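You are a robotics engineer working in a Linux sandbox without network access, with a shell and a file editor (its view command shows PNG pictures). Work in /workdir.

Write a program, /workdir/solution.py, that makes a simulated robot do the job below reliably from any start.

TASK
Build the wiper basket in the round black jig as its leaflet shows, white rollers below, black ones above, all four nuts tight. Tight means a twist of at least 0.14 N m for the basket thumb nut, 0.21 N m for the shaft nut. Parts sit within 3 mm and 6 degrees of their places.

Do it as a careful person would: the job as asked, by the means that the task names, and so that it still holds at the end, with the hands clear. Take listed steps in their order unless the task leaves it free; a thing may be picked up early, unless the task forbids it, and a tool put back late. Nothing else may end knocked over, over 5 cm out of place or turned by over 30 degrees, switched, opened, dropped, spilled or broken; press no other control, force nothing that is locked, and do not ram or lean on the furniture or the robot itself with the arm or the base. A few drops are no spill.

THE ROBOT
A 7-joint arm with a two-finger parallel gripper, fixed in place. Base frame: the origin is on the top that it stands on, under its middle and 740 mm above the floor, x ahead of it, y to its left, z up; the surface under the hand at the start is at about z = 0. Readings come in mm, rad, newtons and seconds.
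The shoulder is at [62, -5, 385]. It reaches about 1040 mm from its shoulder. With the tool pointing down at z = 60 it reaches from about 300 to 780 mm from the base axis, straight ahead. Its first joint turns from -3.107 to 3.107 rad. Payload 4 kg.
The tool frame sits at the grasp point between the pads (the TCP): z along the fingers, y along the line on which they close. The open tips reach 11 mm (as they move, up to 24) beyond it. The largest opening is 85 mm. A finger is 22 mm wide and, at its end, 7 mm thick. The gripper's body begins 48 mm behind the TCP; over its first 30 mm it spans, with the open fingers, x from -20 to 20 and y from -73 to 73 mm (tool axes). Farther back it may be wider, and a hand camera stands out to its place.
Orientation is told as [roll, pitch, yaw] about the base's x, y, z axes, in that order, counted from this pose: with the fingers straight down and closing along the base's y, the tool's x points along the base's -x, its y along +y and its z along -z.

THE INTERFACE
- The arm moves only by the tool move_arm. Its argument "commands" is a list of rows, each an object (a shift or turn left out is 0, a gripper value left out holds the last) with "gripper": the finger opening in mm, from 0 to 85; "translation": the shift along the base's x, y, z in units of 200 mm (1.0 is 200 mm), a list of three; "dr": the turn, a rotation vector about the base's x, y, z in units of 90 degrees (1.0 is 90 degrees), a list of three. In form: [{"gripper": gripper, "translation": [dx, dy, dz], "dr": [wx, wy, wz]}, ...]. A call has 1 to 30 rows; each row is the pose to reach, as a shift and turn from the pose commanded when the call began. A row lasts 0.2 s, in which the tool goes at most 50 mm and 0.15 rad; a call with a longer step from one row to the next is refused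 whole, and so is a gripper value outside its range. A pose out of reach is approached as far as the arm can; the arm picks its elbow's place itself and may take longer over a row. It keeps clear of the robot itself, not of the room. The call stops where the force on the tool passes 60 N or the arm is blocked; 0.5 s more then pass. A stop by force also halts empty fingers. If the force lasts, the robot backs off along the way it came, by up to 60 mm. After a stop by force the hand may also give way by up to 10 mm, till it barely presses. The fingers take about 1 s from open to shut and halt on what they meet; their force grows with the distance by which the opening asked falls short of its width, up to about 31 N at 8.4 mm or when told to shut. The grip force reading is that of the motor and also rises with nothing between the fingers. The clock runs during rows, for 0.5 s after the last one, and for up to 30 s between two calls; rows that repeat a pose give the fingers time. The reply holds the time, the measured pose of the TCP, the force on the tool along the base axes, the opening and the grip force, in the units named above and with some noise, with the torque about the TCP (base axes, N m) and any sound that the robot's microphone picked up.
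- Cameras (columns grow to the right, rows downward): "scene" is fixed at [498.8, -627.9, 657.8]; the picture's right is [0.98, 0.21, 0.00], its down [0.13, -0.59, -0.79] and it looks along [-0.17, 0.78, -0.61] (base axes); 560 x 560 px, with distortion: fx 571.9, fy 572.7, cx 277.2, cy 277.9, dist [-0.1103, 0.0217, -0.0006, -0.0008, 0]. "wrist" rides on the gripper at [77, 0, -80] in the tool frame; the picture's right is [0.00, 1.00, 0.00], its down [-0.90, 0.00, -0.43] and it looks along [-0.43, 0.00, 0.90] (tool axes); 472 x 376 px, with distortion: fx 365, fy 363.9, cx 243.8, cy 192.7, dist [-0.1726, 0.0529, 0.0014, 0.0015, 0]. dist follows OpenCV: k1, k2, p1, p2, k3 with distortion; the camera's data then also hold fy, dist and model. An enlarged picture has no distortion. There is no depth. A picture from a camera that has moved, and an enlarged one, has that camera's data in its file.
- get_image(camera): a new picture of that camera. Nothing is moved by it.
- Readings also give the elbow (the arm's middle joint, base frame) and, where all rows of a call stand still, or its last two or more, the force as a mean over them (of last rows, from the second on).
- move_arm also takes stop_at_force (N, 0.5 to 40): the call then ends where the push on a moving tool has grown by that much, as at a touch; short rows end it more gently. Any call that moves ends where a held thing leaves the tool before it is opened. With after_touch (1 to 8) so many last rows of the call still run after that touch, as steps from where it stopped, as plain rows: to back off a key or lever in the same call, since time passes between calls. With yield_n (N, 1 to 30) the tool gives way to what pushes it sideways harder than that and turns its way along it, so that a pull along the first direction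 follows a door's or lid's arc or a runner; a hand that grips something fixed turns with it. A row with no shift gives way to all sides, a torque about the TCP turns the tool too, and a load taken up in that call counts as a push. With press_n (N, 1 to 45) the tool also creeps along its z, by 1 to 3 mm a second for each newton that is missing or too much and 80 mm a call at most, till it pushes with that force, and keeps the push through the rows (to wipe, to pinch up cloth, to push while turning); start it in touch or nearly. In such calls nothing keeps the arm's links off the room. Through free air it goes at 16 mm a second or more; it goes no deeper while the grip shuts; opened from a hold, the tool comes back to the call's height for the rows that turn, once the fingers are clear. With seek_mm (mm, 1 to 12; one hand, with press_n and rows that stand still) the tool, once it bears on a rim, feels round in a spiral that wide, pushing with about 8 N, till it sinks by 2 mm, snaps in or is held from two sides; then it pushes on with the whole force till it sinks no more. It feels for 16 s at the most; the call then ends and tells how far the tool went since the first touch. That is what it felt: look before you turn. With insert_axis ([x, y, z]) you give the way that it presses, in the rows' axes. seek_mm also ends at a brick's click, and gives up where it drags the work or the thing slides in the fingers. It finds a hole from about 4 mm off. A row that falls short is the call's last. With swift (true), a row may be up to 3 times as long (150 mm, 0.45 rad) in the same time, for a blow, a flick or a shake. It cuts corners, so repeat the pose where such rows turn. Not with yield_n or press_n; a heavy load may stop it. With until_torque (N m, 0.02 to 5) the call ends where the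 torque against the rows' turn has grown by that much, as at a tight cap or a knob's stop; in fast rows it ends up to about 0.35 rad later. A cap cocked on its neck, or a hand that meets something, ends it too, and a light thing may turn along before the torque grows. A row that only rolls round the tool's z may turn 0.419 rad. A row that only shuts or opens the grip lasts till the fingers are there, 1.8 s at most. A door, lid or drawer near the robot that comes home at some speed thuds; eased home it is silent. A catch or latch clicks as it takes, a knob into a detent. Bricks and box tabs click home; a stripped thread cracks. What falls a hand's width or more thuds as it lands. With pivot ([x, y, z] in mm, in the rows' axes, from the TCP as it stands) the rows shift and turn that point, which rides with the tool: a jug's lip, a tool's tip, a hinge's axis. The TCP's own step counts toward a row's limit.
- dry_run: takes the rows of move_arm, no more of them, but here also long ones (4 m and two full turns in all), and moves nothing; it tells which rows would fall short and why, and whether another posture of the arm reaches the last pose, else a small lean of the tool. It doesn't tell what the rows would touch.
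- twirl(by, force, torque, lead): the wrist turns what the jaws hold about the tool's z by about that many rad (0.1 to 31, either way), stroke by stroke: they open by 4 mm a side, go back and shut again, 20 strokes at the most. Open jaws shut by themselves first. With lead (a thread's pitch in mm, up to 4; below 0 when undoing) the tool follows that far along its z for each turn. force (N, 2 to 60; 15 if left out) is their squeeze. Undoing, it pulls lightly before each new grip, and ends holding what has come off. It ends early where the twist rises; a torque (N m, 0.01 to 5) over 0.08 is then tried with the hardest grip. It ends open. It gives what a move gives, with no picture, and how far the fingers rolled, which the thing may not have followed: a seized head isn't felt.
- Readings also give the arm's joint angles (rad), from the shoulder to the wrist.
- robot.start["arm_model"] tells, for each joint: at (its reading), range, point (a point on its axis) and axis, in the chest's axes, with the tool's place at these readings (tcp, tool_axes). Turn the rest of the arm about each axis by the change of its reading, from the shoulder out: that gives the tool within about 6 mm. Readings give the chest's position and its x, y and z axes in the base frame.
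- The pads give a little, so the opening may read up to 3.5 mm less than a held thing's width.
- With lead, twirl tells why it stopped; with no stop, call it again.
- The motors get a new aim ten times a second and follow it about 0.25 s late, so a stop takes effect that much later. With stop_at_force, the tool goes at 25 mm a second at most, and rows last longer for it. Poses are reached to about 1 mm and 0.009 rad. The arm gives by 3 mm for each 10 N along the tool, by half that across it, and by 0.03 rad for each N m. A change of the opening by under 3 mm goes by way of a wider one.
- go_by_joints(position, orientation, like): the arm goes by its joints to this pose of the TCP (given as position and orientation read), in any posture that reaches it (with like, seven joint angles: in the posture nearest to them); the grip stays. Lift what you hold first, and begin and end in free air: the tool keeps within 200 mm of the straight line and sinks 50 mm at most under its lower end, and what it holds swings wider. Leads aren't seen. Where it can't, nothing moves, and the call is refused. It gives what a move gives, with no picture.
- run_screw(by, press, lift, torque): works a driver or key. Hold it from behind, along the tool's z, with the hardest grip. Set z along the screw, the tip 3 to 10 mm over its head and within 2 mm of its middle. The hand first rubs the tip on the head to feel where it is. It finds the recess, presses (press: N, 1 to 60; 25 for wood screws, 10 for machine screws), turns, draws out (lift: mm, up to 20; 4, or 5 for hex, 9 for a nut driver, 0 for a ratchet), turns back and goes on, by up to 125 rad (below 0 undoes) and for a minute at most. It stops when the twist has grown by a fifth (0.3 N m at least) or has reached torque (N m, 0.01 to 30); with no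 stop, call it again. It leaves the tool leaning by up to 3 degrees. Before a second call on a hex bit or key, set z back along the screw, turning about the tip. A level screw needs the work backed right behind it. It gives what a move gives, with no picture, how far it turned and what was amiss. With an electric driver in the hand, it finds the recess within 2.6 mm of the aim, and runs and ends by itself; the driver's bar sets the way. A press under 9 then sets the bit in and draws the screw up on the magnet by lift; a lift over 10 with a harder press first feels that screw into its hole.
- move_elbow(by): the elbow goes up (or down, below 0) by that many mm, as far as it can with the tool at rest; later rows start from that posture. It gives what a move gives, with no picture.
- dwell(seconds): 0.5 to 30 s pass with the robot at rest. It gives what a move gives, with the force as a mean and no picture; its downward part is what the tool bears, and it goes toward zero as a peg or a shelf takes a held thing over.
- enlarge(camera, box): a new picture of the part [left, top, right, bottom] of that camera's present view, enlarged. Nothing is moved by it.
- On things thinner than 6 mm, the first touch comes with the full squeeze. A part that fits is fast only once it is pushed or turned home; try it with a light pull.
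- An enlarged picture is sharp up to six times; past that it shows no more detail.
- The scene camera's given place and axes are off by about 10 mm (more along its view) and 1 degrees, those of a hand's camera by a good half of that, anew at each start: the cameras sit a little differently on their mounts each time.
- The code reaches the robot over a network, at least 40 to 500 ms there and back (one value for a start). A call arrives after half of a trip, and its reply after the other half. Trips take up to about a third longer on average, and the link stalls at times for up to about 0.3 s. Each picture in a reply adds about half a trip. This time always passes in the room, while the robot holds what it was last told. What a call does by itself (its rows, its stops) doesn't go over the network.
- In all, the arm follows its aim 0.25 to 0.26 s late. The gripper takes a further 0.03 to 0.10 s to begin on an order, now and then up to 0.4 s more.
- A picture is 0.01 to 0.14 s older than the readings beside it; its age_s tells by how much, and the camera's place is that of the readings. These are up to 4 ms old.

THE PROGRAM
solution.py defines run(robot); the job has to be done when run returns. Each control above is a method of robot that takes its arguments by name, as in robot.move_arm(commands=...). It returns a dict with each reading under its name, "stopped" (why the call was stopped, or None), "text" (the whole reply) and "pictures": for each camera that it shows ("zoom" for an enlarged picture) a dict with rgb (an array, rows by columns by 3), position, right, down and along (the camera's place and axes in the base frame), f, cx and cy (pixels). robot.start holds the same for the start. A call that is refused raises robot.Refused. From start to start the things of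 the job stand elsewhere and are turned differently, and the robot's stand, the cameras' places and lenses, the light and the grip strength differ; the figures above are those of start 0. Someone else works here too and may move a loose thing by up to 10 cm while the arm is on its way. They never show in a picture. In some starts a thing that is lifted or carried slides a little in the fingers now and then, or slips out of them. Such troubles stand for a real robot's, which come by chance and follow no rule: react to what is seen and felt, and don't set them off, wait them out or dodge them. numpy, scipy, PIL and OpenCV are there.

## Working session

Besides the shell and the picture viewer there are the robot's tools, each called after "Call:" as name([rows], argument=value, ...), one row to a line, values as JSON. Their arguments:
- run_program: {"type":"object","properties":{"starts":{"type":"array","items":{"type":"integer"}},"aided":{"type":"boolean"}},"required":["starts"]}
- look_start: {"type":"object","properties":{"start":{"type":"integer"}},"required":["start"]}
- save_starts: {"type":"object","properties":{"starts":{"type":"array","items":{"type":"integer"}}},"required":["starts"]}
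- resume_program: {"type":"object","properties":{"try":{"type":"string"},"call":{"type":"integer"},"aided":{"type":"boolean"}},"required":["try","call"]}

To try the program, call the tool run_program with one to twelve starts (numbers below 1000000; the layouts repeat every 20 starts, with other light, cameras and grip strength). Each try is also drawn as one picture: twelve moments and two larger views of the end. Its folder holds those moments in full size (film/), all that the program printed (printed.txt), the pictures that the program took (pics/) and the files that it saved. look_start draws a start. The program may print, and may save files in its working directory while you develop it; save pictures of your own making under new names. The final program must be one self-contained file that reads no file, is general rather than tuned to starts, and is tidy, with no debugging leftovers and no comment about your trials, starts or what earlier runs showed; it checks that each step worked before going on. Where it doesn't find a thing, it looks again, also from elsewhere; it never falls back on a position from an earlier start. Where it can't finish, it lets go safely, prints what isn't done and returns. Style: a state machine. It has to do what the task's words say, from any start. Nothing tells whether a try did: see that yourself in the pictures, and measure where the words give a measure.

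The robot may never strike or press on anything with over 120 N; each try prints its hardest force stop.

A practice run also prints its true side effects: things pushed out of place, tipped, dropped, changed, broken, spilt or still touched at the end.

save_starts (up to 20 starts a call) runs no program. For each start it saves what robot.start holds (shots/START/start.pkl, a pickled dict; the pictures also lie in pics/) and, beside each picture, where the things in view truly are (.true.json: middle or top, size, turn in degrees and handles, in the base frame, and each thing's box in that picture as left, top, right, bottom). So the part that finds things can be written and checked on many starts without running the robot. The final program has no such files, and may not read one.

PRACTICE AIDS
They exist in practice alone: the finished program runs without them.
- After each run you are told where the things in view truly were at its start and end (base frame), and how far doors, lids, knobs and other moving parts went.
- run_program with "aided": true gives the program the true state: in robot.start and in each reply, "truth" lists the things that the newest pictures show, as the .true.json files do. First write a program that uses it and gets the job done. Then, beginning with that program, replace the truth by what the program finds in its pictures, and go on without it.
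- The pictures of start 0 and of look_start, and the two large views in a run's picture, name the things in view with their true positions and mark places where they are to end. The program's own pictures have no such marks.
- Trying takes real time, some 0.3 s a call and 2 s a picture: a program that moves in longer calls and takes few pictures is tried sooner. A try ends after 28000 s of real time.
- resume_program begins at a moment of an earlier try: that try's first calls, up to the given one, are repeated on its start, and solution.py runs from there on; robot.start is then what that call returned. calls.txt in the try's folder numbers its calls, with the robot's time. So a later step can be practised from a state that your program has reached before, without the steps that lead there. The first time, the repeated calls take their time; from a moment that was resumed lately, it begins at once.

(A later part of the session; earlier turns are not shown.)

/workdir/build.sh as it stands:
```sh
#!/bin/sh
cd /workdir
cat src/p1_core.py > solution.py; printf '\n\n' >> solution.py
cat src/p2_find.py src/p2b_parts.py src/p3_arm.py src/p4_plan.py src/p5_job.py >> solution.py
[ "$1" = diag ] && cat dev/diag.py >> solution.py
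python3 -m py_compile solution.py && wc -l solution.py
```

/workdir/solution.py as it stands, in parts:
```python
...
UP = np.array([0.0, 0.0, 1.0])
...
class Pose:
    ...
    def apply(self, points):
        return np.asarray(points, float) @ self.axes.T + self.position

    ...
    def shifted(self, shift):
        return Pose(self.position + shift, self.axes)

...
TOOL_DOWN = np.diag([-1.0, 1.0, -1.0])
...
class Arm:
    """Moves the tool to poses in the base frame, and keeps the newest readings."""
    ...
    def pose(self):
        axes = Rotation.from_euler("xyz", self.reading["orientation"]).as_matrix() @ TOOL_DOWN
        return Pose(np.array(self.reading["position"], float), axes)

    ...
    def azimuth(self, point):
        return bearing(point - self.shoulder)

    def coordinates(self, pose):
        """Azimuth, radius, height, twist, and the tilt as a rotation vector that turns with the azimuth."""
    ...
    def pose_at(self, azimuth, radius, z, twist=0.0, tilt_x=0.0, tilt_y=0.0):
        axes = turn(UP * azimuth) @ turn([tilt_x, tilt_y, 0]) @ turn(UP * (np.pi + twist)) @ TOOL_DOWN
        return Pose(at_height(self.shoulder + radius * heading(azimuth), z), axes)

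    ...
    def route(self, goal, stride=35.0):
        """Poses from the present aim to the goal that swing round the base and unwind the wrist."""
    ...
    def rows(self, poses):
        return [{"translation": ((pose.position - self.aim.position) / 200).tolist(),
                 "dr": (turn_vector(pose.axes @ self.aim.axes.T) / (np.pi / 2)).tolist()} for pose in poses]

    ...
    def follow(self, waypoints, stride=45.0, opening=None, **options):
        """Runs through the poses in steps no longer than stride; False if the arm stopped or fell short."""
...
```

Call:
run_program(starts=[0], aided=true)

```text
start 0: the program ran to its end; ended at 355 s after 150 calls; force stops 1, the hardest at 92 N; side effects: none; picture: runs/014_start0/film.png
truly, at the start (base frame, mm): rod cage middle [170.0, 320.0, 77.0], turned 156.0 degrees; steel spider middle [181.0, 107.0, 9.0], turned 130.0 degrees; steel spider middle [284.0, 219.0, 9.0], turned -77.0 degrees; white wiper roller middle [581.0, -160.0, 25.0], turned 26.0 degrees; white wiper roller middle [448.0, -87.0, 25.0], turned 50.0 degrees; white wiper roller middle [352.0, -225.0, 25.0], turned 58.0 degrees; black wiper roller middle [412.0, -19.0, 25.0], turned 111.0 degrees; black wiper roller middle [643.0, 23.0, 25.0], turned -17.0 degrees; black wiper roller middle [398.0, 132.0, 25.0], turned -124.0 degrees; spacer tube middle [435.0, 76.0, 19.0], turned 40.0 degrees; spreader dish middle [451.0, 172.0, 7.0], turned 120.0 degrees; basket thumb nut middle [333.0, 132.0, 8.0], turned -61.0 degrees; basket thumb nut middle [407.0, -139.0, 8.0], turned -140.0 degrees; basket thumb nut middle [324.0, -124.0, 8.0], turned 166.0 degrees; shaft nut middle [281.0, -77.0, 13.0], turned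 -34.0 degrees; roller peg stand middle [562.0, -25.0, 11.0], turned -45.0 degrees
truly, at the end (base frame, mm): rod cage middle [265.0, 126.0, 77.0], turned 165.0 degrees; steel spider middle [181.0, 107.0, 9.0], turned 132.0 degrees; steel spider middle [285.0, 221.0, 9.0], turned -75.0 degrees; white wiper roller middle [581.0, -160.0, 25.0], turned 26.0 degrees; white wiper roller middle [448.0, -87.0, 25.0], turned 50.0 degrees; white wiper roller middle [352.0, -225.0, 25.0], turned 58.0 degrees; black wiper roller middle [412.0, -19.0, 25.0], turned 111.0 degrees; black wiper roller middle [643.0, 23.0, 25.0], turned -17.0 degrees; black wiper roller middle [398.0, 132.0, 25.0], turned -124.0 degrees; spacer tube middle [435.0, 76.0, 19.0], turned 40.0 degrees; spreader dish middle [451.0, 172.0, 7.0], turned 120.0 degrees; basket thumb nut middle [256.0, 91.0, 132.0], turned 174.0 degrees; basket thumb nut middle [407.0, -139.0, 8.0], turned -140.0 degrees; basket thumb nut middle [324.0, -124.0, 8.0], turned 166.0 degrees; shaft nut middle [281.0, -77.0, 13.0], turned -34.0 degrees; wiper basket leaflet middle [587.0, 274.0, 133.0], turned -43.0 degrees
  twirl 0.0 [287.0, 59.6, 152.8] [0.2, -0.1, 0.6] [0.01, 0.0, 0.01] 0.1 the jaws are shut, and hold nothing []
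    twirled q7 2.60 t341 [ 2.27  2.23 -6.23] F [0.2, -0.1, 0.6] T [0.01, 0.0, 0.01] 0.1 tw -2.13 the jaws are shut, and hold nothing
      twirl 0.0 [287.0, 59.6, 152.8] [0.0, -0.3, 0.0] [0.01, -0.02, 0.01] 0.1 the jaws are shut, and hold nothing []
    undone q7 2.60 t343 [ 2.27  2.23 -6.23] F [0.0, -0.3, 0.0] T [0.01, -0.02, 0.01] 0.1 tw -2.13 the jaws are shut, and hold nothing
time: 343.1
position: [287.0, 59.6, 152.8]
orientation: [0.087, -0.091, 1.265]
contact_force: [0.0, -0.3, 0.0]
mean force: [0.03, -0.01, -0.06]
wrist_torque: [0.01, -0.02, 0.01]
grip_width: 0.1
grip_force: 24.9
joint angles: [-0.679, 1.546, -1.871, 2.461, 1.292, 1.616, 2.602]
elbow: [377.0, -274.5, 402.0]
chest position: [-0.1, -0.1, 384.8]
chest axes: [[1.0, 0.0, 0.0], [0.0, 1.0, 0.0], [0.0, 0.0, 1.0]]
fingers rolled: 0.0
strokes: 0
stopped: the jaws are shut, and hold nothing
    up t345 [ 2.07  1.43 23.67] F [0.0, -0.2, 0.4] T [0.03, -0.02, 0.0] 0.1 tw -2.13 None
[345s real 457 call 141 pic 27] give_up
[345s real 457 call 141 pic 27] set_down
      dry row 7, 8, 9, 10, 11 (row 7: joint 6, 7 at its end (1 is at the shoulder); short by 7.0 mm and 2.251 rad; another posture of the arm reaches the last pose)
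      dry row 7, 8, 9, 10, 11 (row 7: joint 6, 7 at its end (1 is at the shoulder); short by 7.0 mm and 2.531 rad; another posture of the arm reaches the last pose)
      dry row 7, 8, 9, 10, 11, 12 (row 7: joint 6, 7 at its end (1 is at the shoulder); short by 7.0 mm and 2.513 rad; another posture of the arm reaches the last pose)
      dry row 9, 10, 11, 12, 13 (row 9: joint 6, 7 at its end (1 is at the shoulder); short by 6.0 mm and 2.391 rad; another posture of the arm reaches the last pose)
      dry row 9, 10, 11, 12 (row 9: joint 6, 7 at its end (1 is at the shoulder); short by 6.0 mm and 2.286 rad; another posture of the arm reaches the last pose)
      dry row 10, 11, 12 (row 10: joint 5, 7 at its end (1 is at the shoulder); short by 2.0 mm and 0.541 rad; another posture of the arm reaches the last pose)
      move None [343.9, 168.4, 105.1] [-0.8, 0.0, -0.4] 0.1 stopped in row 21: the force on the tool passed it []
give_up: the arm did not get there (stopped in row 21: the force on the tool passed its limit at 92 N (the readings are from after the stop); the commanded pose is now the measured one)
[352s real 474 call 149 pic 27] withdraw
Not done: thumb nut
```

```bash
cd /workdir; sed -n '1,18p;60,72p' /tmp/top.log; head -60 runs/013_start0/printed.txt | cut -c1-420
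```

```text
  PID USER      PR  NI    VIRT    RES    SHR S  %CPU  %MEM     TIME+ COMMAND
    1 root      10 -10   67340  13136   9992 S   0.0   0.3   0:37.31 process_a+
    2 root      20   0       0      0      0 S   0.0   0.0   0:00.00 kthreadd
    3 root      20   0       0      0      0 S   0.0   0.0   0:00.00 pool_work+
    4 root       0 -20       0      0      0 I   0.0   0.0   0:00.00 kworker/R+
    5 root       0 -20       0      0      0 I   0.0   0.0   0:00.00 kworker/R+
  PID USER      PR  NI    VIRT    RES    SHR S  %CPU  %MEM     TIME+ COMMAND
    1 root      10 -10   68760  14348   9992 S   0.0   0.4   0:37.38 process_a+
    2 root      20   0       0      0      0 S   0.0   0.0   0:00.00 kthreadd
    3 root      20   0       0      0      0 S   0.0   0.0   0:00.00 pool_work+
    4 root       0 -20       0      0      0 I   0.0   0.0   0:00.00 kworker/R+
    5 root       0 -20       0      0      0 I   0.0   0.0   0:00.00 kworker/R+
  PID USER      PR  NI    VIRT    RES    SHR S  %CPU  %MEM     TIME+ COMMAND
    1 root      10 -10   68784  14388   9992 S   4.9   0.4   0:37.44 process_a+
 2819 root      20   0       0      0      0 I   4.9   0.0   0:00.65 kdamond.0
    2 root      20   0       0      0      0 S   0.0   0.0   0:00.00 kthreadd
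    3 root      20   0       0      0      0 S   0.0   0.0   0:00.00 pool_work+
    4 root       0 -20       0      0      0 I   0.0   0.0   0:00.00 kworker/R+
    5 root       0 -20       0      0      0 I   0.0   0.0   0:00.00 kworker/R+
  PID USER      PR  NI    VIRT    RES    SHR S  %CPU  %MEM     TIME+ COMMAND
    1 root      10 -10   68776  14376   9992 S   0.0   0.4   0:37.77 process_a+
    2 root      20   0       0      0      0 S   0.0   0.0   0:00.00 kthreadd
    3 root      20   0       0      0      0 S   0.0   0.0   0:00.00 pool_work+
    4 root       0 -20       0      0      0 I   0.0   0.0   0:00.00 kworker/R+
    5 root       0 -20       0      0      0 I   0.0   0.0   0:00.00 kworker/R+
  PID USER      PR  NI    VIRT    RES    SHR S  %CPU  %MEM     TIME+ COMMAND
    1 root      10 -10   68404  14024   9992 S   0.0   0.3   0:37.83 process_a+
    2 root      20   0       0      0      0 S   0.0   0.0   0:00.00 kthreadd
    3 root      20   0       0      0      0 S   0.0   0.0   0:00.00 pool_work+
    4 root       0 -20       0      0      0 I   0.0   0.0   0:00.00 kworker/R+
    5 root       0 -20       0      0      0 I   0.0   0.0   0:00.00 kworker/R+head: cannot open 'runs/013_start0/printed.txt' for reading: No such file or directory
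```

```bash
cd /workdir && head -105 runs/014_start0/printed.txt | tail -102 | cut -c1-360 | grep -v "^      move"
```

```text
    rod cage [174.18 329.24  77.12] 
[44s real 70 call 28 pic 13] approach
    examine 0.59 [0.76 0.33 0.03]
    plan r 349 z 140.0 twist 0.00 tilt 0.00 0.00 cost 1
[84s real 99 call 33 pic 14] grasp
    held [ -0.19  -0.36 139.34] axis [   0.01    0.1  -100.  ] 0.81 w 12.1
[95s real 109 call 38 pic 15] judge_grip
    plan r 277 z 147.3 twist -0.36 tilt -0.00 0.00 cost 0
[95s real 110 call 39 pic 15] align
    held [  1.31  -0.44 140.2 ] axis [ -1.23   0.07 -99.99] 0.77 w 11.7
[106s real 123 call 45 pic 16] insert
insert: the rod cage stopped 2 mm above its seat
[111s real 128 call 49 pic 16] recover
    held [  2.25  -0.99 140.49] axis [ -2.03   0.49 -99.98] 0.79 w 11.7
[112s real 132 call 51 pic 17] judge_grip
    plan r 277 z 148.5 twist -0.27 tilt 0.00 0.02 cost 0
[112s real 133 call 52 pic 17] align
    held [  2.61  -0.8  140.62] axis [ -2.36   0.37 -99.97] 0.81 w 11.7
[118s real 138 call 55 pic 18] insert
[122s real 142 call 58 pic 18] confirm
fitted: rod cage
    joints [-0.796, 0.417, -1.244, 2.227, 0.541, 0.846, 0.18] [168.2, -125.7, 773.5]
[127s real 147 call 62 pic 20] choose
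    thumb nut [333.02 131.5    7.85] 
[127s real 147 call 62 pic 20] approach
    examine 0.77 [ 0.71 -0.51  0.  ]
    plan r 304 z 27.6 twist 1.26 tilt 0.00 0.00 cost 0
[132s real 154 call 66 pic 21] grasp
    held [-0.29 -0.17 27.39] axis [   0.08    0.01 -100.  ] 0.96 w 23.6
[144s real 162 call 72 pic 22] judge_grip
    plan r 234 z 152.9 twist 1.83 tilt 0.00 0.00 cost 4
[144s real 163 call 73 pic 22] align
    held [-0.43 -0.18 27.11] axis [  1.24   0.04 -99.99] 0.94 w 23.6
    cage [ 0.76 -0.81] -0.000 0.77
[152s real 171 call 78 pic 23] insert
trial 0
    held [-0.47 -0.18 27.08]
    settled t154 [ 0.25 -0.22  2.91] F [0.7, 0.5, 0.1] T [0.0, 0.01, -0.01] 23.6 tw 1.83 None
    lowered t156 [ 0.26 -0.19 -3.09] F [-0.2, 1.0, 0.3] T [-0.03, 0.03, -0.02] 23.6 tw 1.83 stopped in row 3: the force on the tool changed by as much as was asked; the commanded pose now lies on the row's line, as far along as the tool got
    seek t173 [ 1.46 -0.06 -4.69] F [-2.9, -1.3, 4.7] T [0.05, 0.1, 0.02] 23.0 tw 1.84 None
['mean force: [-1.53, -0.42, 5.67]', 'the tool went since the first touch: [0.9, 1.1, -1.6]'] ['stopped', 'text', 'time', 'position', 'orientation', 'contact_force', 'mean force', 'wrist_torque', 'grip_width', 'grip_force', 'joint angles', 'elbow', "joints allow a turn about the tool's z of", 'the tool went since the first touch', 'chest position', 'chest ax
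    rolled 3.2 t177 [ 1.87  0.68 -5.27] F [-3.5, 2.5, 4.0] T [0.06, 0.07, 0.04] 23.0 tw -1.35 None
    pulled t178 [ 1.78  0.27 -4.97] F [-1.0, 0.7, 0.2] T [0.05, 0.1, 0.04] 23.0 tw -1.35 stopped in row 5: the force on the tool changed by as much as was asked; the commanded pose now lies on the row's line, as far along as the tool got
    back t179 [ 1.99  0.04 -4.77] F [-2.2, 1.0, 1.3] T [-0.01, 0.08, -0.02] 23.0 tw -1.35 None
    unrolled t184 [ 3.12 -1.52 -4.49] F [-1.1, -1.2, -1.1] T [-0.03, 0.04, 0.0] 23.0 tw 2.46 None
    lifted t186 [ 3.05 -1.02  6.21] F [-0.2, 1.1, -0.1] T [0.0, -0.05, -0.03] 23.0 tw 2.45 None
trial 1.5
    held [-0.49 -0.17 24.73]
    settled t192 [1.66 0.2  2.67] F [-0.9, 0.2, -0.1] T [0.0, 0.03, 0.03] 23.0 tw 1.83 None
    lowered t193 [ 1.01 -0.34 -3.53] F [-0.6, -0.5, 0.4] T [-0.02, 0.03, 0.0] 23.0 tw 1.83 stopped in row 3: the force on the tool changed by as much as was asked; the commanded pose now lies on the row's line, as far along as the tool got
    seek t210 [-3.06  6.08 -3.93] F [3.1, -0.8, 6.0] T [-0.07, -0.16, -0.05] 23.0 tw 1.81 None
['mean force: [-0.64, -0.02, 5.58]', 'the tool went since the first touch: [-7.6, 1.3, -0.8]'] 
    rolled 2.8 t215 [-1.67  5.53 -4.92] F [2.0, -0.7, 2.6] T [0.05, -0.12, 0.01] 23.0 tw -0.97 None
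    pulled t216 [-34.95  12.99 -14.64] F [-1.3, -1.0, 13.3] T [0.11, -0.07, 0.04] 25.1 tw -0.94 stopped in row 2: the force on the tool changed by as much as was asked; the commanded pose now lies on the row's line, as far along as the tool got
    back t218 [29.17  1.06  3.92] F [-0.1, 0.6, -5.8] T [0.02, 0.18, 0.03] 22.8 tw -1.01 None
    unrolled t222 [28.83  1.16  5.34] F [-1.6, 2.0, -1.9] T [-0.04, 0.07, -0.03] 22.8 tw 2.39 None
    lifted t224 [27.81  0.16  4.84] F [-0.5, 1.0, -2.1] T [-0.04, 0.13, 0.02] 22.8 tw 2.39 stopped in row 2: the force on the tool changed by as much as was asked; the commanded pose now lies on the row's line, as far along as the tool got
    lifted t226 [27.67  0.37  4.77] F [-0.9, 0.3, -1.5] T [-0.08, 0.08, -0.01] 22.8 tw 2.99 stopped in row 2: the force on the tool changed by as much as was asked; the commanded pose now lies on the row's line, as far along as the tool got
trial 2.5
    held [-1.66 -0.15 22.75]
    settled t231 [-1.43  2.32  2.81] F [0.0, 0.0, -6.1] T [-0.14, -0.02, 0.03] 22.8 tw 1.83 None
    lowered t232 [-0.82  1.74 -0.89] F [-1.4, -1.2, -5.4] T [-0.13, -0.06, -0.01] 22.8 tw 1.83 stopped in row 3: the force on the tool changed by as much as was asked; the commanded pose now lies on the row's line, as far along as the tool got
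    seek t250 [-4.5  -0.62 -6.16] F [-1.4, -0.6, 3.6] T [0.14, 0.12, 0.01] 22.8 tw 1.82 None
['mean force: [0.02, -0.02, 1.07]', 'the tool went since the first touch: [-0.7, -5.4, -4.5]'] 
    rolled 1.5 t253 [-4.78  0.23 -8.28] F [-0.8, 0.3, -2.9] T [-0.01, -0.11, 0.02] 22.8 tw 0.33 None
    pulled t255 [-4.51  0.13 -3.58] F [-0.7, 0.4, -4.5] T [-0.13, -0.05, -0.03] 22.8 tw 0.33 None
    back t256 [-4.54 -0.28 -7.69] F [-0.4, -1.1, 0.0] T [-0.03, -0.1, 0.02] 22.8 tw 0.33 None
    unrolled t259 [-4.4  -0.7  -8.42] F [-0.5, -0.1, -3.4] T [0.01, -0.11, 0.05] 22.8 tw 2.43 None
    lifted t260 [-4.45 -0.82  1.37] F [-0.7, 0.1, -5.7] T [-0.08, -0.15, 0.03] 22.8 tw 2.43 None
trial 3.5
    held [-1.75 -0.16 23.36]
    settled t263 [-1.97 -3.22  2.8 ] F [0.1, 0.4, -5.4] T [-0.12, -0.07, 0.0] 22.8 tw 1.86 None
    lowered t264 [-1.33 -3.84 -1.8 ] F [0.7, 0.6, -4.5] T [-0.1, -0.05, 0.02] 22.8 tw 1.86 stopped in row 3: the force on the tool changed by as much as was asked; the commanded pose now lies on the row's line, as far along as the tool got
    seek t282 [-0.34  0.34 -3.5 ] F [-1.7, 0.3, 0.7] T [-0.05, 0.09, 0.02] 22.8 tw 1.86 None
['mean force: [-0.61, 0.82, 1.27]', 'the tool went since the first touch: [-1.4, 2.9, -1.0]'] 
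    rolled 2.8 t287 [  0.3    0.99 -13.25] F [-0.1, 1.5, -5.6] T [-0.08, 0.0, 0.1] 22.8 tw -0.92 None
    pulled t289 [-0.53  0.96 -7.44] F [-0.3, 1.1, -5.7] T [-0.12, 0.07, 0.01] 22.8 tw -0.92 None
    back t290 [ -0.08   1.12 -13.45] F [0.4, 1.2, -5.0] T [-0.21, 0.07, 0.01] 22.8 tw -0.92 None
    unrolled t295 [-1.41  0.96 -9.96] F [-2.2, -1.2, 2.5] T [-0.24, 0.12, 0.0] 22.8 tw 2.48 None
    lifted t297 [-0.85  0.6  -2.06] F [1.3, 0.4, -4.5] T [-0.09, -0.1, -0.02] 22.8 tw 2.47 None
    seek t318 [ 0.96  2.57 -3.89] F [-1.0, 0.2, 0.1] T [-0.08, 0.02, 0.03] 22.8 tw 1.85 None
```

View /workdir/runs/014_start0/film.png

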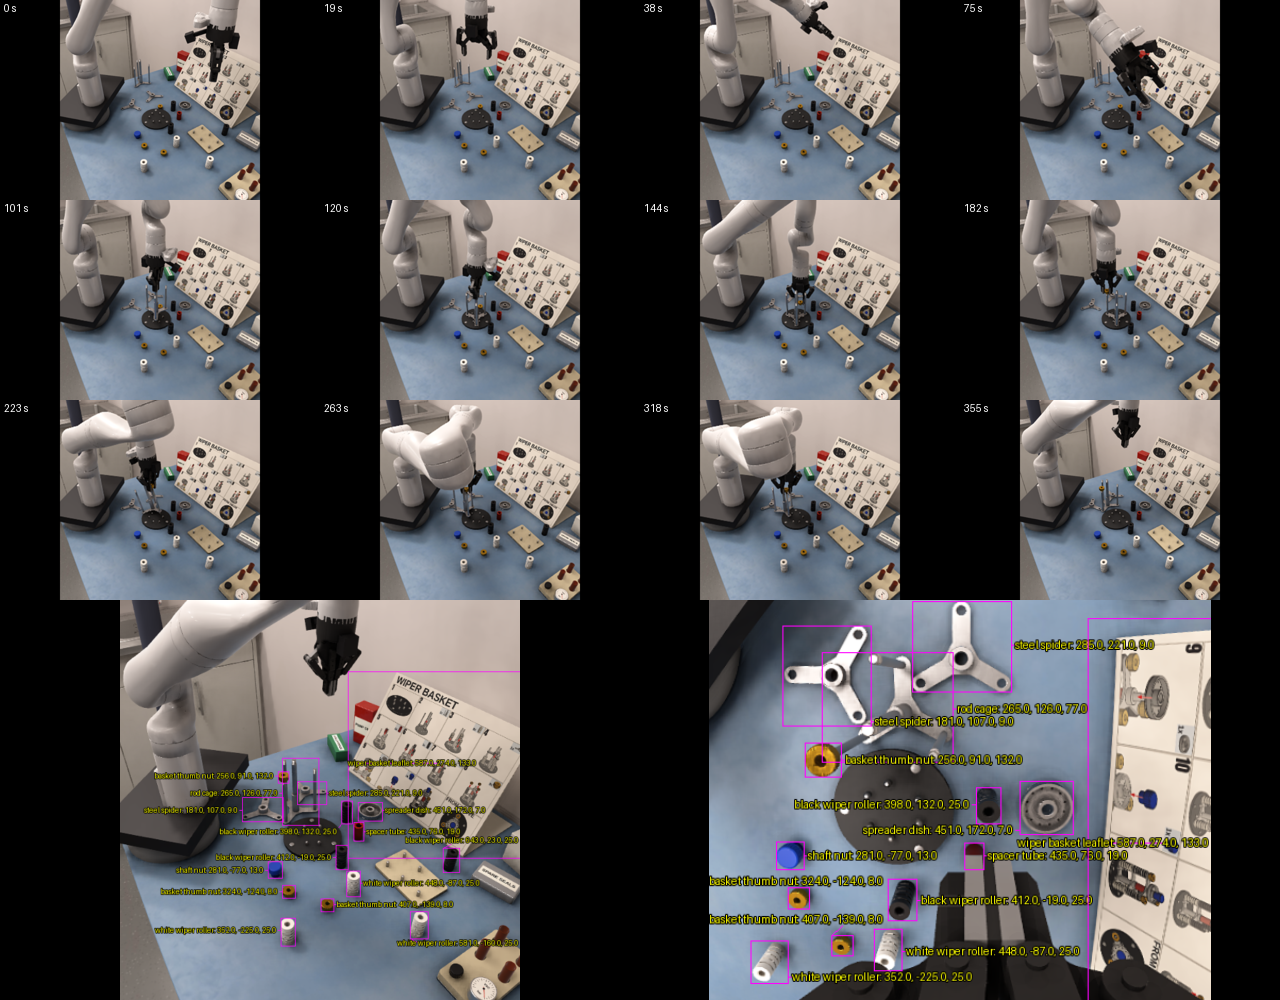

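```bash
cd /workdir && cat > dev/exp5.py <<'EOF'

def run(robot):
    np.set_printoptions(precision=2,suppress=True,linewidth=200)
    arm=Arm(robot)
    def show(tag):
        r=arm.reading; w=arm.pose.apply(-arm.HAND*UP)-arm.shoulder; e=np.array(r['elbow'])-arm.shoulder
        u=w/np.linalg.norm(w); side=np.cross(UP,u); side/=np.linalg.norm(side); up=np.cross(u,side)
        print('%-16s t%.0f'%(tag,r['time']),'swing %.2f'%np.arctan2(e@side,e@up),'str %.0f'%np.linalg.norm(w),'tw %.2f'%arm.coordinates(arm.pose)[3],np.array(r['joint angles']),'err',arm.pose.position-arm.aim.position,r.get("joints allow a turn about the tool's z of"),r['stopped'] or '')
    def go(tag,*c,**k):
        arm.follow(arm.route(arm.pose_at(*c,**k))+[arm.pose_at(*c,**k)]); show(tag)
    def reset():
        p=arm.pose; az=arm.azimuth(p.position)
        o=Rotation.from_matrix(p.axes@TOOL_DOWN).as_euler('xyz')
        arm.reading=robot.go_by_joints(position=p.position.tolist(),orientation=o.tolist(),like=[az,0.3,0,1.9,0,0.9,float(arm.coordinates(p)[3])]); arm.aim=arm.pose; show('by joints')
    show('start')
    go('a',0.25,450,300); go('b',0.25,450,150); go('tw+',0.25,450,150,2.0); go('tw-',0.25,450,150,-2.2); go('tw0',0.25,450,150)
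    for r in (350,300,276,250,240,234): go('r%d'%r,0.25,r,152)
    for k in range(3):
        arm.follow([arm.aim]*25); show('rest')
    for k in range(2):
        arm.follow([arm.aim.shifted(UP*4*(j%2)) for j in range(25)]); show('wiggle')
    for r in (232,230,228,226,222):
        print(r,robot.dry_run(commands=arm.rows([arm.pose_at(0.25,r,152)])).get('would fall short'))
    go('tw+',0.25,234,152,1.5); go('tw-',0.25,234,152,-1.5); go('tw0',0.25,234,152)
    go('out',0.25,450,200); arm.follow([arm.aim]*25); show('rest'); go('out2',-0.3,550,100); go('out3',0.25,450,200)
    arm.reading=robot.move_elbow(by=300); show('elbow up')
    go('up',0.25,400,300); reset()
    for r in (300,234): go('r%d'%r,0.25,r,200)
    go('down',0.25,234,152)
    arm.reading=robot.move_elbow(by=300); show('elbow up')
    go('tw+',0.25,234,152,1.5); go('tw-',0.25,234,152,-1.5); go('tw0',0.25,234,152)
    go('lean',0.25,234,152,tilt_y=0.03); go('lean',0.25,234,126,tilt_y=0.12); go('lean',0.25,200,90,tilt_y=0.24); go('lean',0.25,150,90,tilt_y=0.5); go('out',0.25,450,200)
    go('far',0.25,700,200,tilt_y=-0.3); go('far',0.25,880,200,tilt_y=-0.8); go('out',0.25,450,200)
    go('side',0.25,450,100,tilt_x=0.8); go('side',0.25,450,100,1.2,tilt_x=-0.8); go('out',0.25,450,200)
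EOF
./build.sh; cat dev/exp5.py >> solution.py
```

```text
1550 solution.py
```

Call:
run_program(starts=[0], aided=true)

```text
start 0: the program ran to its end; ended at 138 s after 53 calls; force stops 0; side effects: none; picture: runs/015_start0/film.png
truly, at the start (base frame, mm): rod cage middle [170.0, 320.0, 77.0], turned 156.0 degrees; steel spider middle [181.0, 107.0, 9.0], turned 130.0 degrees; steel spider middle [284.0, 219.0, 9.0], turned -77.0 degrees; white wiper roller middle [581.0, -160.0, 25.0], turned 26.0 degrees; white wiper roller middle [448.0, -87.0, 25.0], turned 50.0 degrees; white wiper roller middle [352.0, -225.0, 25.0], turned 58.0 degrees; black wiper roller middle [412.0, -19.0, 25.0], turned 111.0 degrees; black wiper roller middle [643.0, 23.0, 25.0], turned -17.0 degrees; black wiper roller middle [398.0, 132.0, 25.0], turned -124.0 degrees; spacer tube middle [435.0, 76.0, 19.0], turned 40.0 degrees; spreader dish middle [451.0, 172.0, 7.0], turned 120.0 degrees; basket thumb nut middle [333.0, 132.0, 8.0], turned -61.0 degrees; basket thumb nut middle [407.0, -139.0, 8.0], turned -140.0 degrees; basket thumb nut middle [324.0, -124.0, 8.0], turned 166.0 degrees; shaft nut middle [281.0, -77.0, 13.0], turned -34.0 degrees; roller peg stand middle [562.0, -25.0, 11.0], turned -45.0 degrees
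truly, at the end (base frame, mm): rod cage middle [170.0, 320.0, 77.0], turned 156.0 degrees; steel spider middle [181.0, 107.0, 9.0], turned 130.0 degrees; steel spider middle [284.0, 219.0, 9.0], turned -77.0 degrees; white wiper roller middle [581.0, -160.0, 25.0], turned 26.0 degrees; white wiper roller middle [448.0, -87.0, 25.0], turned 50.0 degrees; white wiper roller middle [352.0, -225.0, 25.0], turned 58.0 degrees; black wiper roller middle [412.0, -19.0, 25.0], turned 111.0 degrees; black wiper roller middle [643.0, 23.0, 25.0], turned -17.0 degrees; black wiper roller middle [398.0, 132.0, 25.0], turned -124.0 degrees; spacer tube middle [435.0, 76.0, 19.0], turned 40.0 degrees; spreader dish middle [451.0, 172.0, 7.0], turned 120.0 degrees; basket thumb nut middle [333.0, 132.0, 8.0], turned -61.0 degrees; basket thumb nut middle [407.0, -139.0, 8.0], turned -140.0 degrees; basket thumb nut middle [324.0, -124.0, 8.0], turned 166.0 degrees; shaft nut middle [281.0, -77.0, 13.0], turned -34.0 degrees; wiper basket leaflet middle [646.0, 278.0, 133.0], turned -45.0 degrees
   t95 swing -0.01 str 325 tw -0.00 [ 0.23  0.34 -0.03  2.27  0.02  0.53 -0.02] err [ 0.03 -0.72  0.4 ] [4.538, -4.538] 
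r234             t96 swing -0.03 str 266 tw -0.00 [ 0.22  0.24 -0.03  2.46  0.02  0.45 -0.02] err [ 0.87 -0.09  0.9 ] [4.887, -4.887] 
down             t98 swing -0.03 str 247 tw -0.00 [ 0.24  0.41 -0.01  2.52  0.04  0.21 -0.04] err [-0.23 -0.09  0.7 ] [3.665, -4.538] 
elbow up         t99 swing -0.03 str 246 tw -0.00 [ 0.24  0.41 -0.01  2.52  0.04  0.21 -0.04] err [-0.13 -0.09  0.9 ] None 
tw+              t102 swing -0.19 str 247 tw 1.50 [-0.04  0.45 -0.36  2.51  0.64  0.26  0.84] err [-0.03 -0.09  0.3 ] [5.061, -2.967] 
tw-              t108 swing 0.11 str 246 tw -1.50 [ 0.48  0.42  0.31  2.53 -0.56  0.24 -0.9 ] err [-0.03 -0.39  0.4 ] [2.094, -5.934] 
tw0              t112 swing -0.02 str 246 tw -0.00 [ 0.24  0.42 -0.01  2.52  0.04  0.2  -0.05] err [0.07 0.31 0.  ] [3.665, -4.538] 
lean             t113 swing -0.03 str 253 tw -0.00 [ 0.23  0.43 -0.02  2.5   0.04  0.24 -0.04] err [-0.73  0.01  0.1 ] [4.538, -4.538] 
lean             t114 swing -0.03 str 275 tw -0.01 [ 0.23  0.55 -0.02  2.43  0.04  0.28 -0.04] err [-0.23  0.21  0.2 ] [4.363, -4.363] 
lean             t115 swing -0.03 str 271 tw -0.00 [ 0.24  0.7  -0.01  2.44  0.04  0.23 -0.04] err [-0.78 -0.28  0.  ] [4.363, -4.538] 
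lean             t116 swing -0.03 str 299 tw 0.00 [ 0.23  0.81 -0.02  2.35  0.04  0.48 -0.04] err [-1.14 -0.71 -0.1 ] [4.712, -4.712] 
out              t120 swing -0.04 str 469 tw 0.00 [ 0.22  0.59 -0.04  1.78  0.02  0.77 -0.02] err [ 0.69 -1.03  0.1 ] [4.014, -4.014] 
far              t122 swing -0.07 str 618 tw 0.00 [ 0.23  0.9  -0.03  1.16  0.02  0.78 -0.  ] err [ 0.56 -0.28  2.3 ] [3.665, -3.665] 
far              t124 swing -0.14 str 624 tw 0.06 [ 0.13  0.95 -0.14  1.12  0.01  0.65  0.11] err [0. 0. 0.] [3.665, -3.491] stopped in row 5: the arm was blocked (hand on something outside); the commanded pose is now the measured one
out              t126 swing -0.04 str 471 tw -0.02 [ 0.26  0.6  -0.03  1.77  0.06  0.78 -0.09] err [-0.81  7.07 -4.7 ] [4.014, -4.014] 
side             t129 swing -0.48 str 506 tw -0.01 [-0.49  1.12 -0.51  1.63 -0.31  0.83  0.67] err [-1.21  6.47 -4.1 ] [4.363, -3.491] 
side             t134 swing 0.26 str 509 tw 1.18 [0.93 1.08 0.32 1.64 0.57 0.93 0.27] err [-1.21  6.97 -4.9 ] [4.712, -3.142] 
out              t138 swing 0.09 str 472 tw -0.02 [ 0.42  0.6   0.2   1.78 -0.12  0.79  0.07] err [-1.21  6.67 -4.6 ] [4.014, -4.014]
```

```bash
cd /workdir; head -32 $(ls -d runs/*_start0 | tail -1)/printed.txt | cut -c1-300
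```

```text
start            t0 swing 0.48 str 553 tw -3.02 [ 0.41  0.56  0.87  1.48 -0.44  1.31 -2.64] err [0. 0. 0.] None 
a                t7 swing -0.03 str 503 tw -0.00 [0.25 0.43 0.01 1.66 0.   1.05 0.  ] err [-0.61 -0.33  0.3 ] [4.014, -4.189] 
b                t9 swing -0.03 str 456 tw -0.00 [ 0.25  0.68  0.    1.83  0.    0.64 -0.  ] err [-0.61 -0.43 -0.4 ] [4.014, -4.014] 
tw+              t13 swing -0.39 str 456 tw 2.00 [-0.1   0.76 -0.54  1.82  0.57  0.72  1.5 ] err [-0.11 -0.03 -0.2 ] [6.109, -2.094] 
tw-              t21 swing 0.38 str 456 tw -2.20 [ 0.64  0.74  0.6   1.85 -0.6   0.74 -1.66] err [ 0.09  0.07 -0.2 ] [1.92, -6.283] 
tw0              t25 swing -0.01 str 457 tw -0.00 [0.25 0.68 0.01 1.83 0.   0.64 0.  ] err [ 0.19 -0.13  0.  ] [4.014, -4.014] 
r350             t27 swing -0.02 str 359 tw -0.00 [ 0.25  0.54  0.    2.16  0.01  0.44 -0.01] err [0.48 0.01 0.1 ] [4.189, -4.189] 
r300             t28 swing -0.02 str 311 tw -0.00 [ 0.25  0.48  0.    2.32  0.01  0.35 -0.01] err [ 0.23 -0.52  0.9 ] [4.363, -4.363] 
r276             t29 swing -0.01 str 287 tw 0.00 [ 0.24  0.45  0.    2.39  0.01  0.3  -0.01] err [-0.22 -1.18  0.8 ] [4.363, -4.363] 
r250             t30 swing -0.01 str 262 tw 0.00 [ 0.25  0.43  0.    2.47  0.01  0.24 -0.01] err [ 0.37 -0.65 -0.1 ] [4.538, -4.538] 
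r240             t31 swing -0.03 str 252 tw -0.00 [ 0.25  0.42  0.    2.5   0.01  0.22 -0.01] err [ 0.06 -0.28 -0.3 ] [4.538, -4.538] 
r234             t32 swing -0.02 str 247 tw -0.00 [ 0.25  0.42  0.    2.52  0.01  0.21 -0.01] err [ 0.57  0.21 -0.3 ] [3.84, -4.538] 
rest             t38 swing -0.02 str 248 tw -0.00 [ 0.25  0.42  0.    2.52  0.01  0.21 -0.01] err [ 0.57  0.21 -0.3 ] [3.84, -4.538] 
rest             t44 swing -0.02 str 248 tw -0.00 [ 0.25  0.42  0.    2.52  0.01  0.21 -0.01] err [ 0.57  0.21 -0.3 ] [3.84, -4.538] 
rest             t50 swing -0.02 str 248 tw -0.00 [ 0.25  0.42  0.    2.52  0.01  0.21 -0.01] err [ 0.57  0.21 -0.3 ] [3.84, -4.538] 
wiggle           t55 swing -0.02 str 248 tw -0.00 [ 0.25  0.42  0.    2.52  0.01  0.21 -0.01] err [0.37 0.11 0.5 ] [3.84, -4.538] 
wiggle           t61 swing -0.02 str 247 tw -0.00 [ 0.25  0.42  0.    2.52  0.01  0.21 -0.01] err [0.07 0.01 0.1 ] [3.665, -4.538] 
232 None
230 None
228 None
226 None
222 None
tw+              t66 swing -0.17 str 245 tw 1.50 [-0.01  0.45 -0.33  2.52  0.63  0.24  0.85] err [-0.33  0.31 -0.3 ] [5.236, -2.967] 
tw-              t72 swing 0.11 str 245 tw -1.50 [ 0.5   0.42  0.33  2.53 -0.58  0.24 -0.88] err [-0.03 -0.09  0.  ] [2.269, -5.934] 
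tw0              t75 swing -0.04 str 245 tw 0.00 [ 0.23  0.42 -0.03  2.52  0.07  0.2  -0.06] err [0.27 0.41 0.1 ] [3.665, -4.538] 
out              t78 swing -0.04 str 467 tw 0.00 [ 0.21  0.59 -0.05  1.79  0.04  0.76 -0.03] err [ 0.49 -0.43 -0.8 ] [4.014, -4.014] 
rest             t83 swing -0.04 str 466 tw 0.00 [ 0.21  0.58 -0.05  1.79  0.04  0.76 -0.03] err [ 0.19 -0.33 -0.7 ] [4.014, -4.014] 
out2             t86 swing 0.02 str 552 tw 0.00 [-0.27  0.93  0.07  1.46 -0.08  0.76  0.07] err [ 0.46 -0.16 -1.2 ] [3.84, -3.84] 
out3             t89 swing -0.04 str 467 tw -0.00 [ 0.22  0.58 -0.04  1.79  0.04  0.77 -0.04] err [-0.61 -0.93 -0.1 ] [4.014, -4.014] 
elbow up         t90 swing -0.04 str 467 tw -0.00 [ 0.21  0.58 -0.04  1.79  0.04  0.77 -0.04] err [-0.21 -0.93  0.3 ] None 
up               t92 swing -0.05 str 459 tw 0.00 [ 0.2   0.33 -0.06  1.82  0.03  0.99 -0.02] err [ 0.04 -1.06  0.5 ] [4.189, -4.189] 
by joints        t93 swing -0.04 str 459 tw -0.00 [ 0.23  0.33 -0.02  1.82  0.01  0.99 -0.01] err [0. 0. 0.] None 
```

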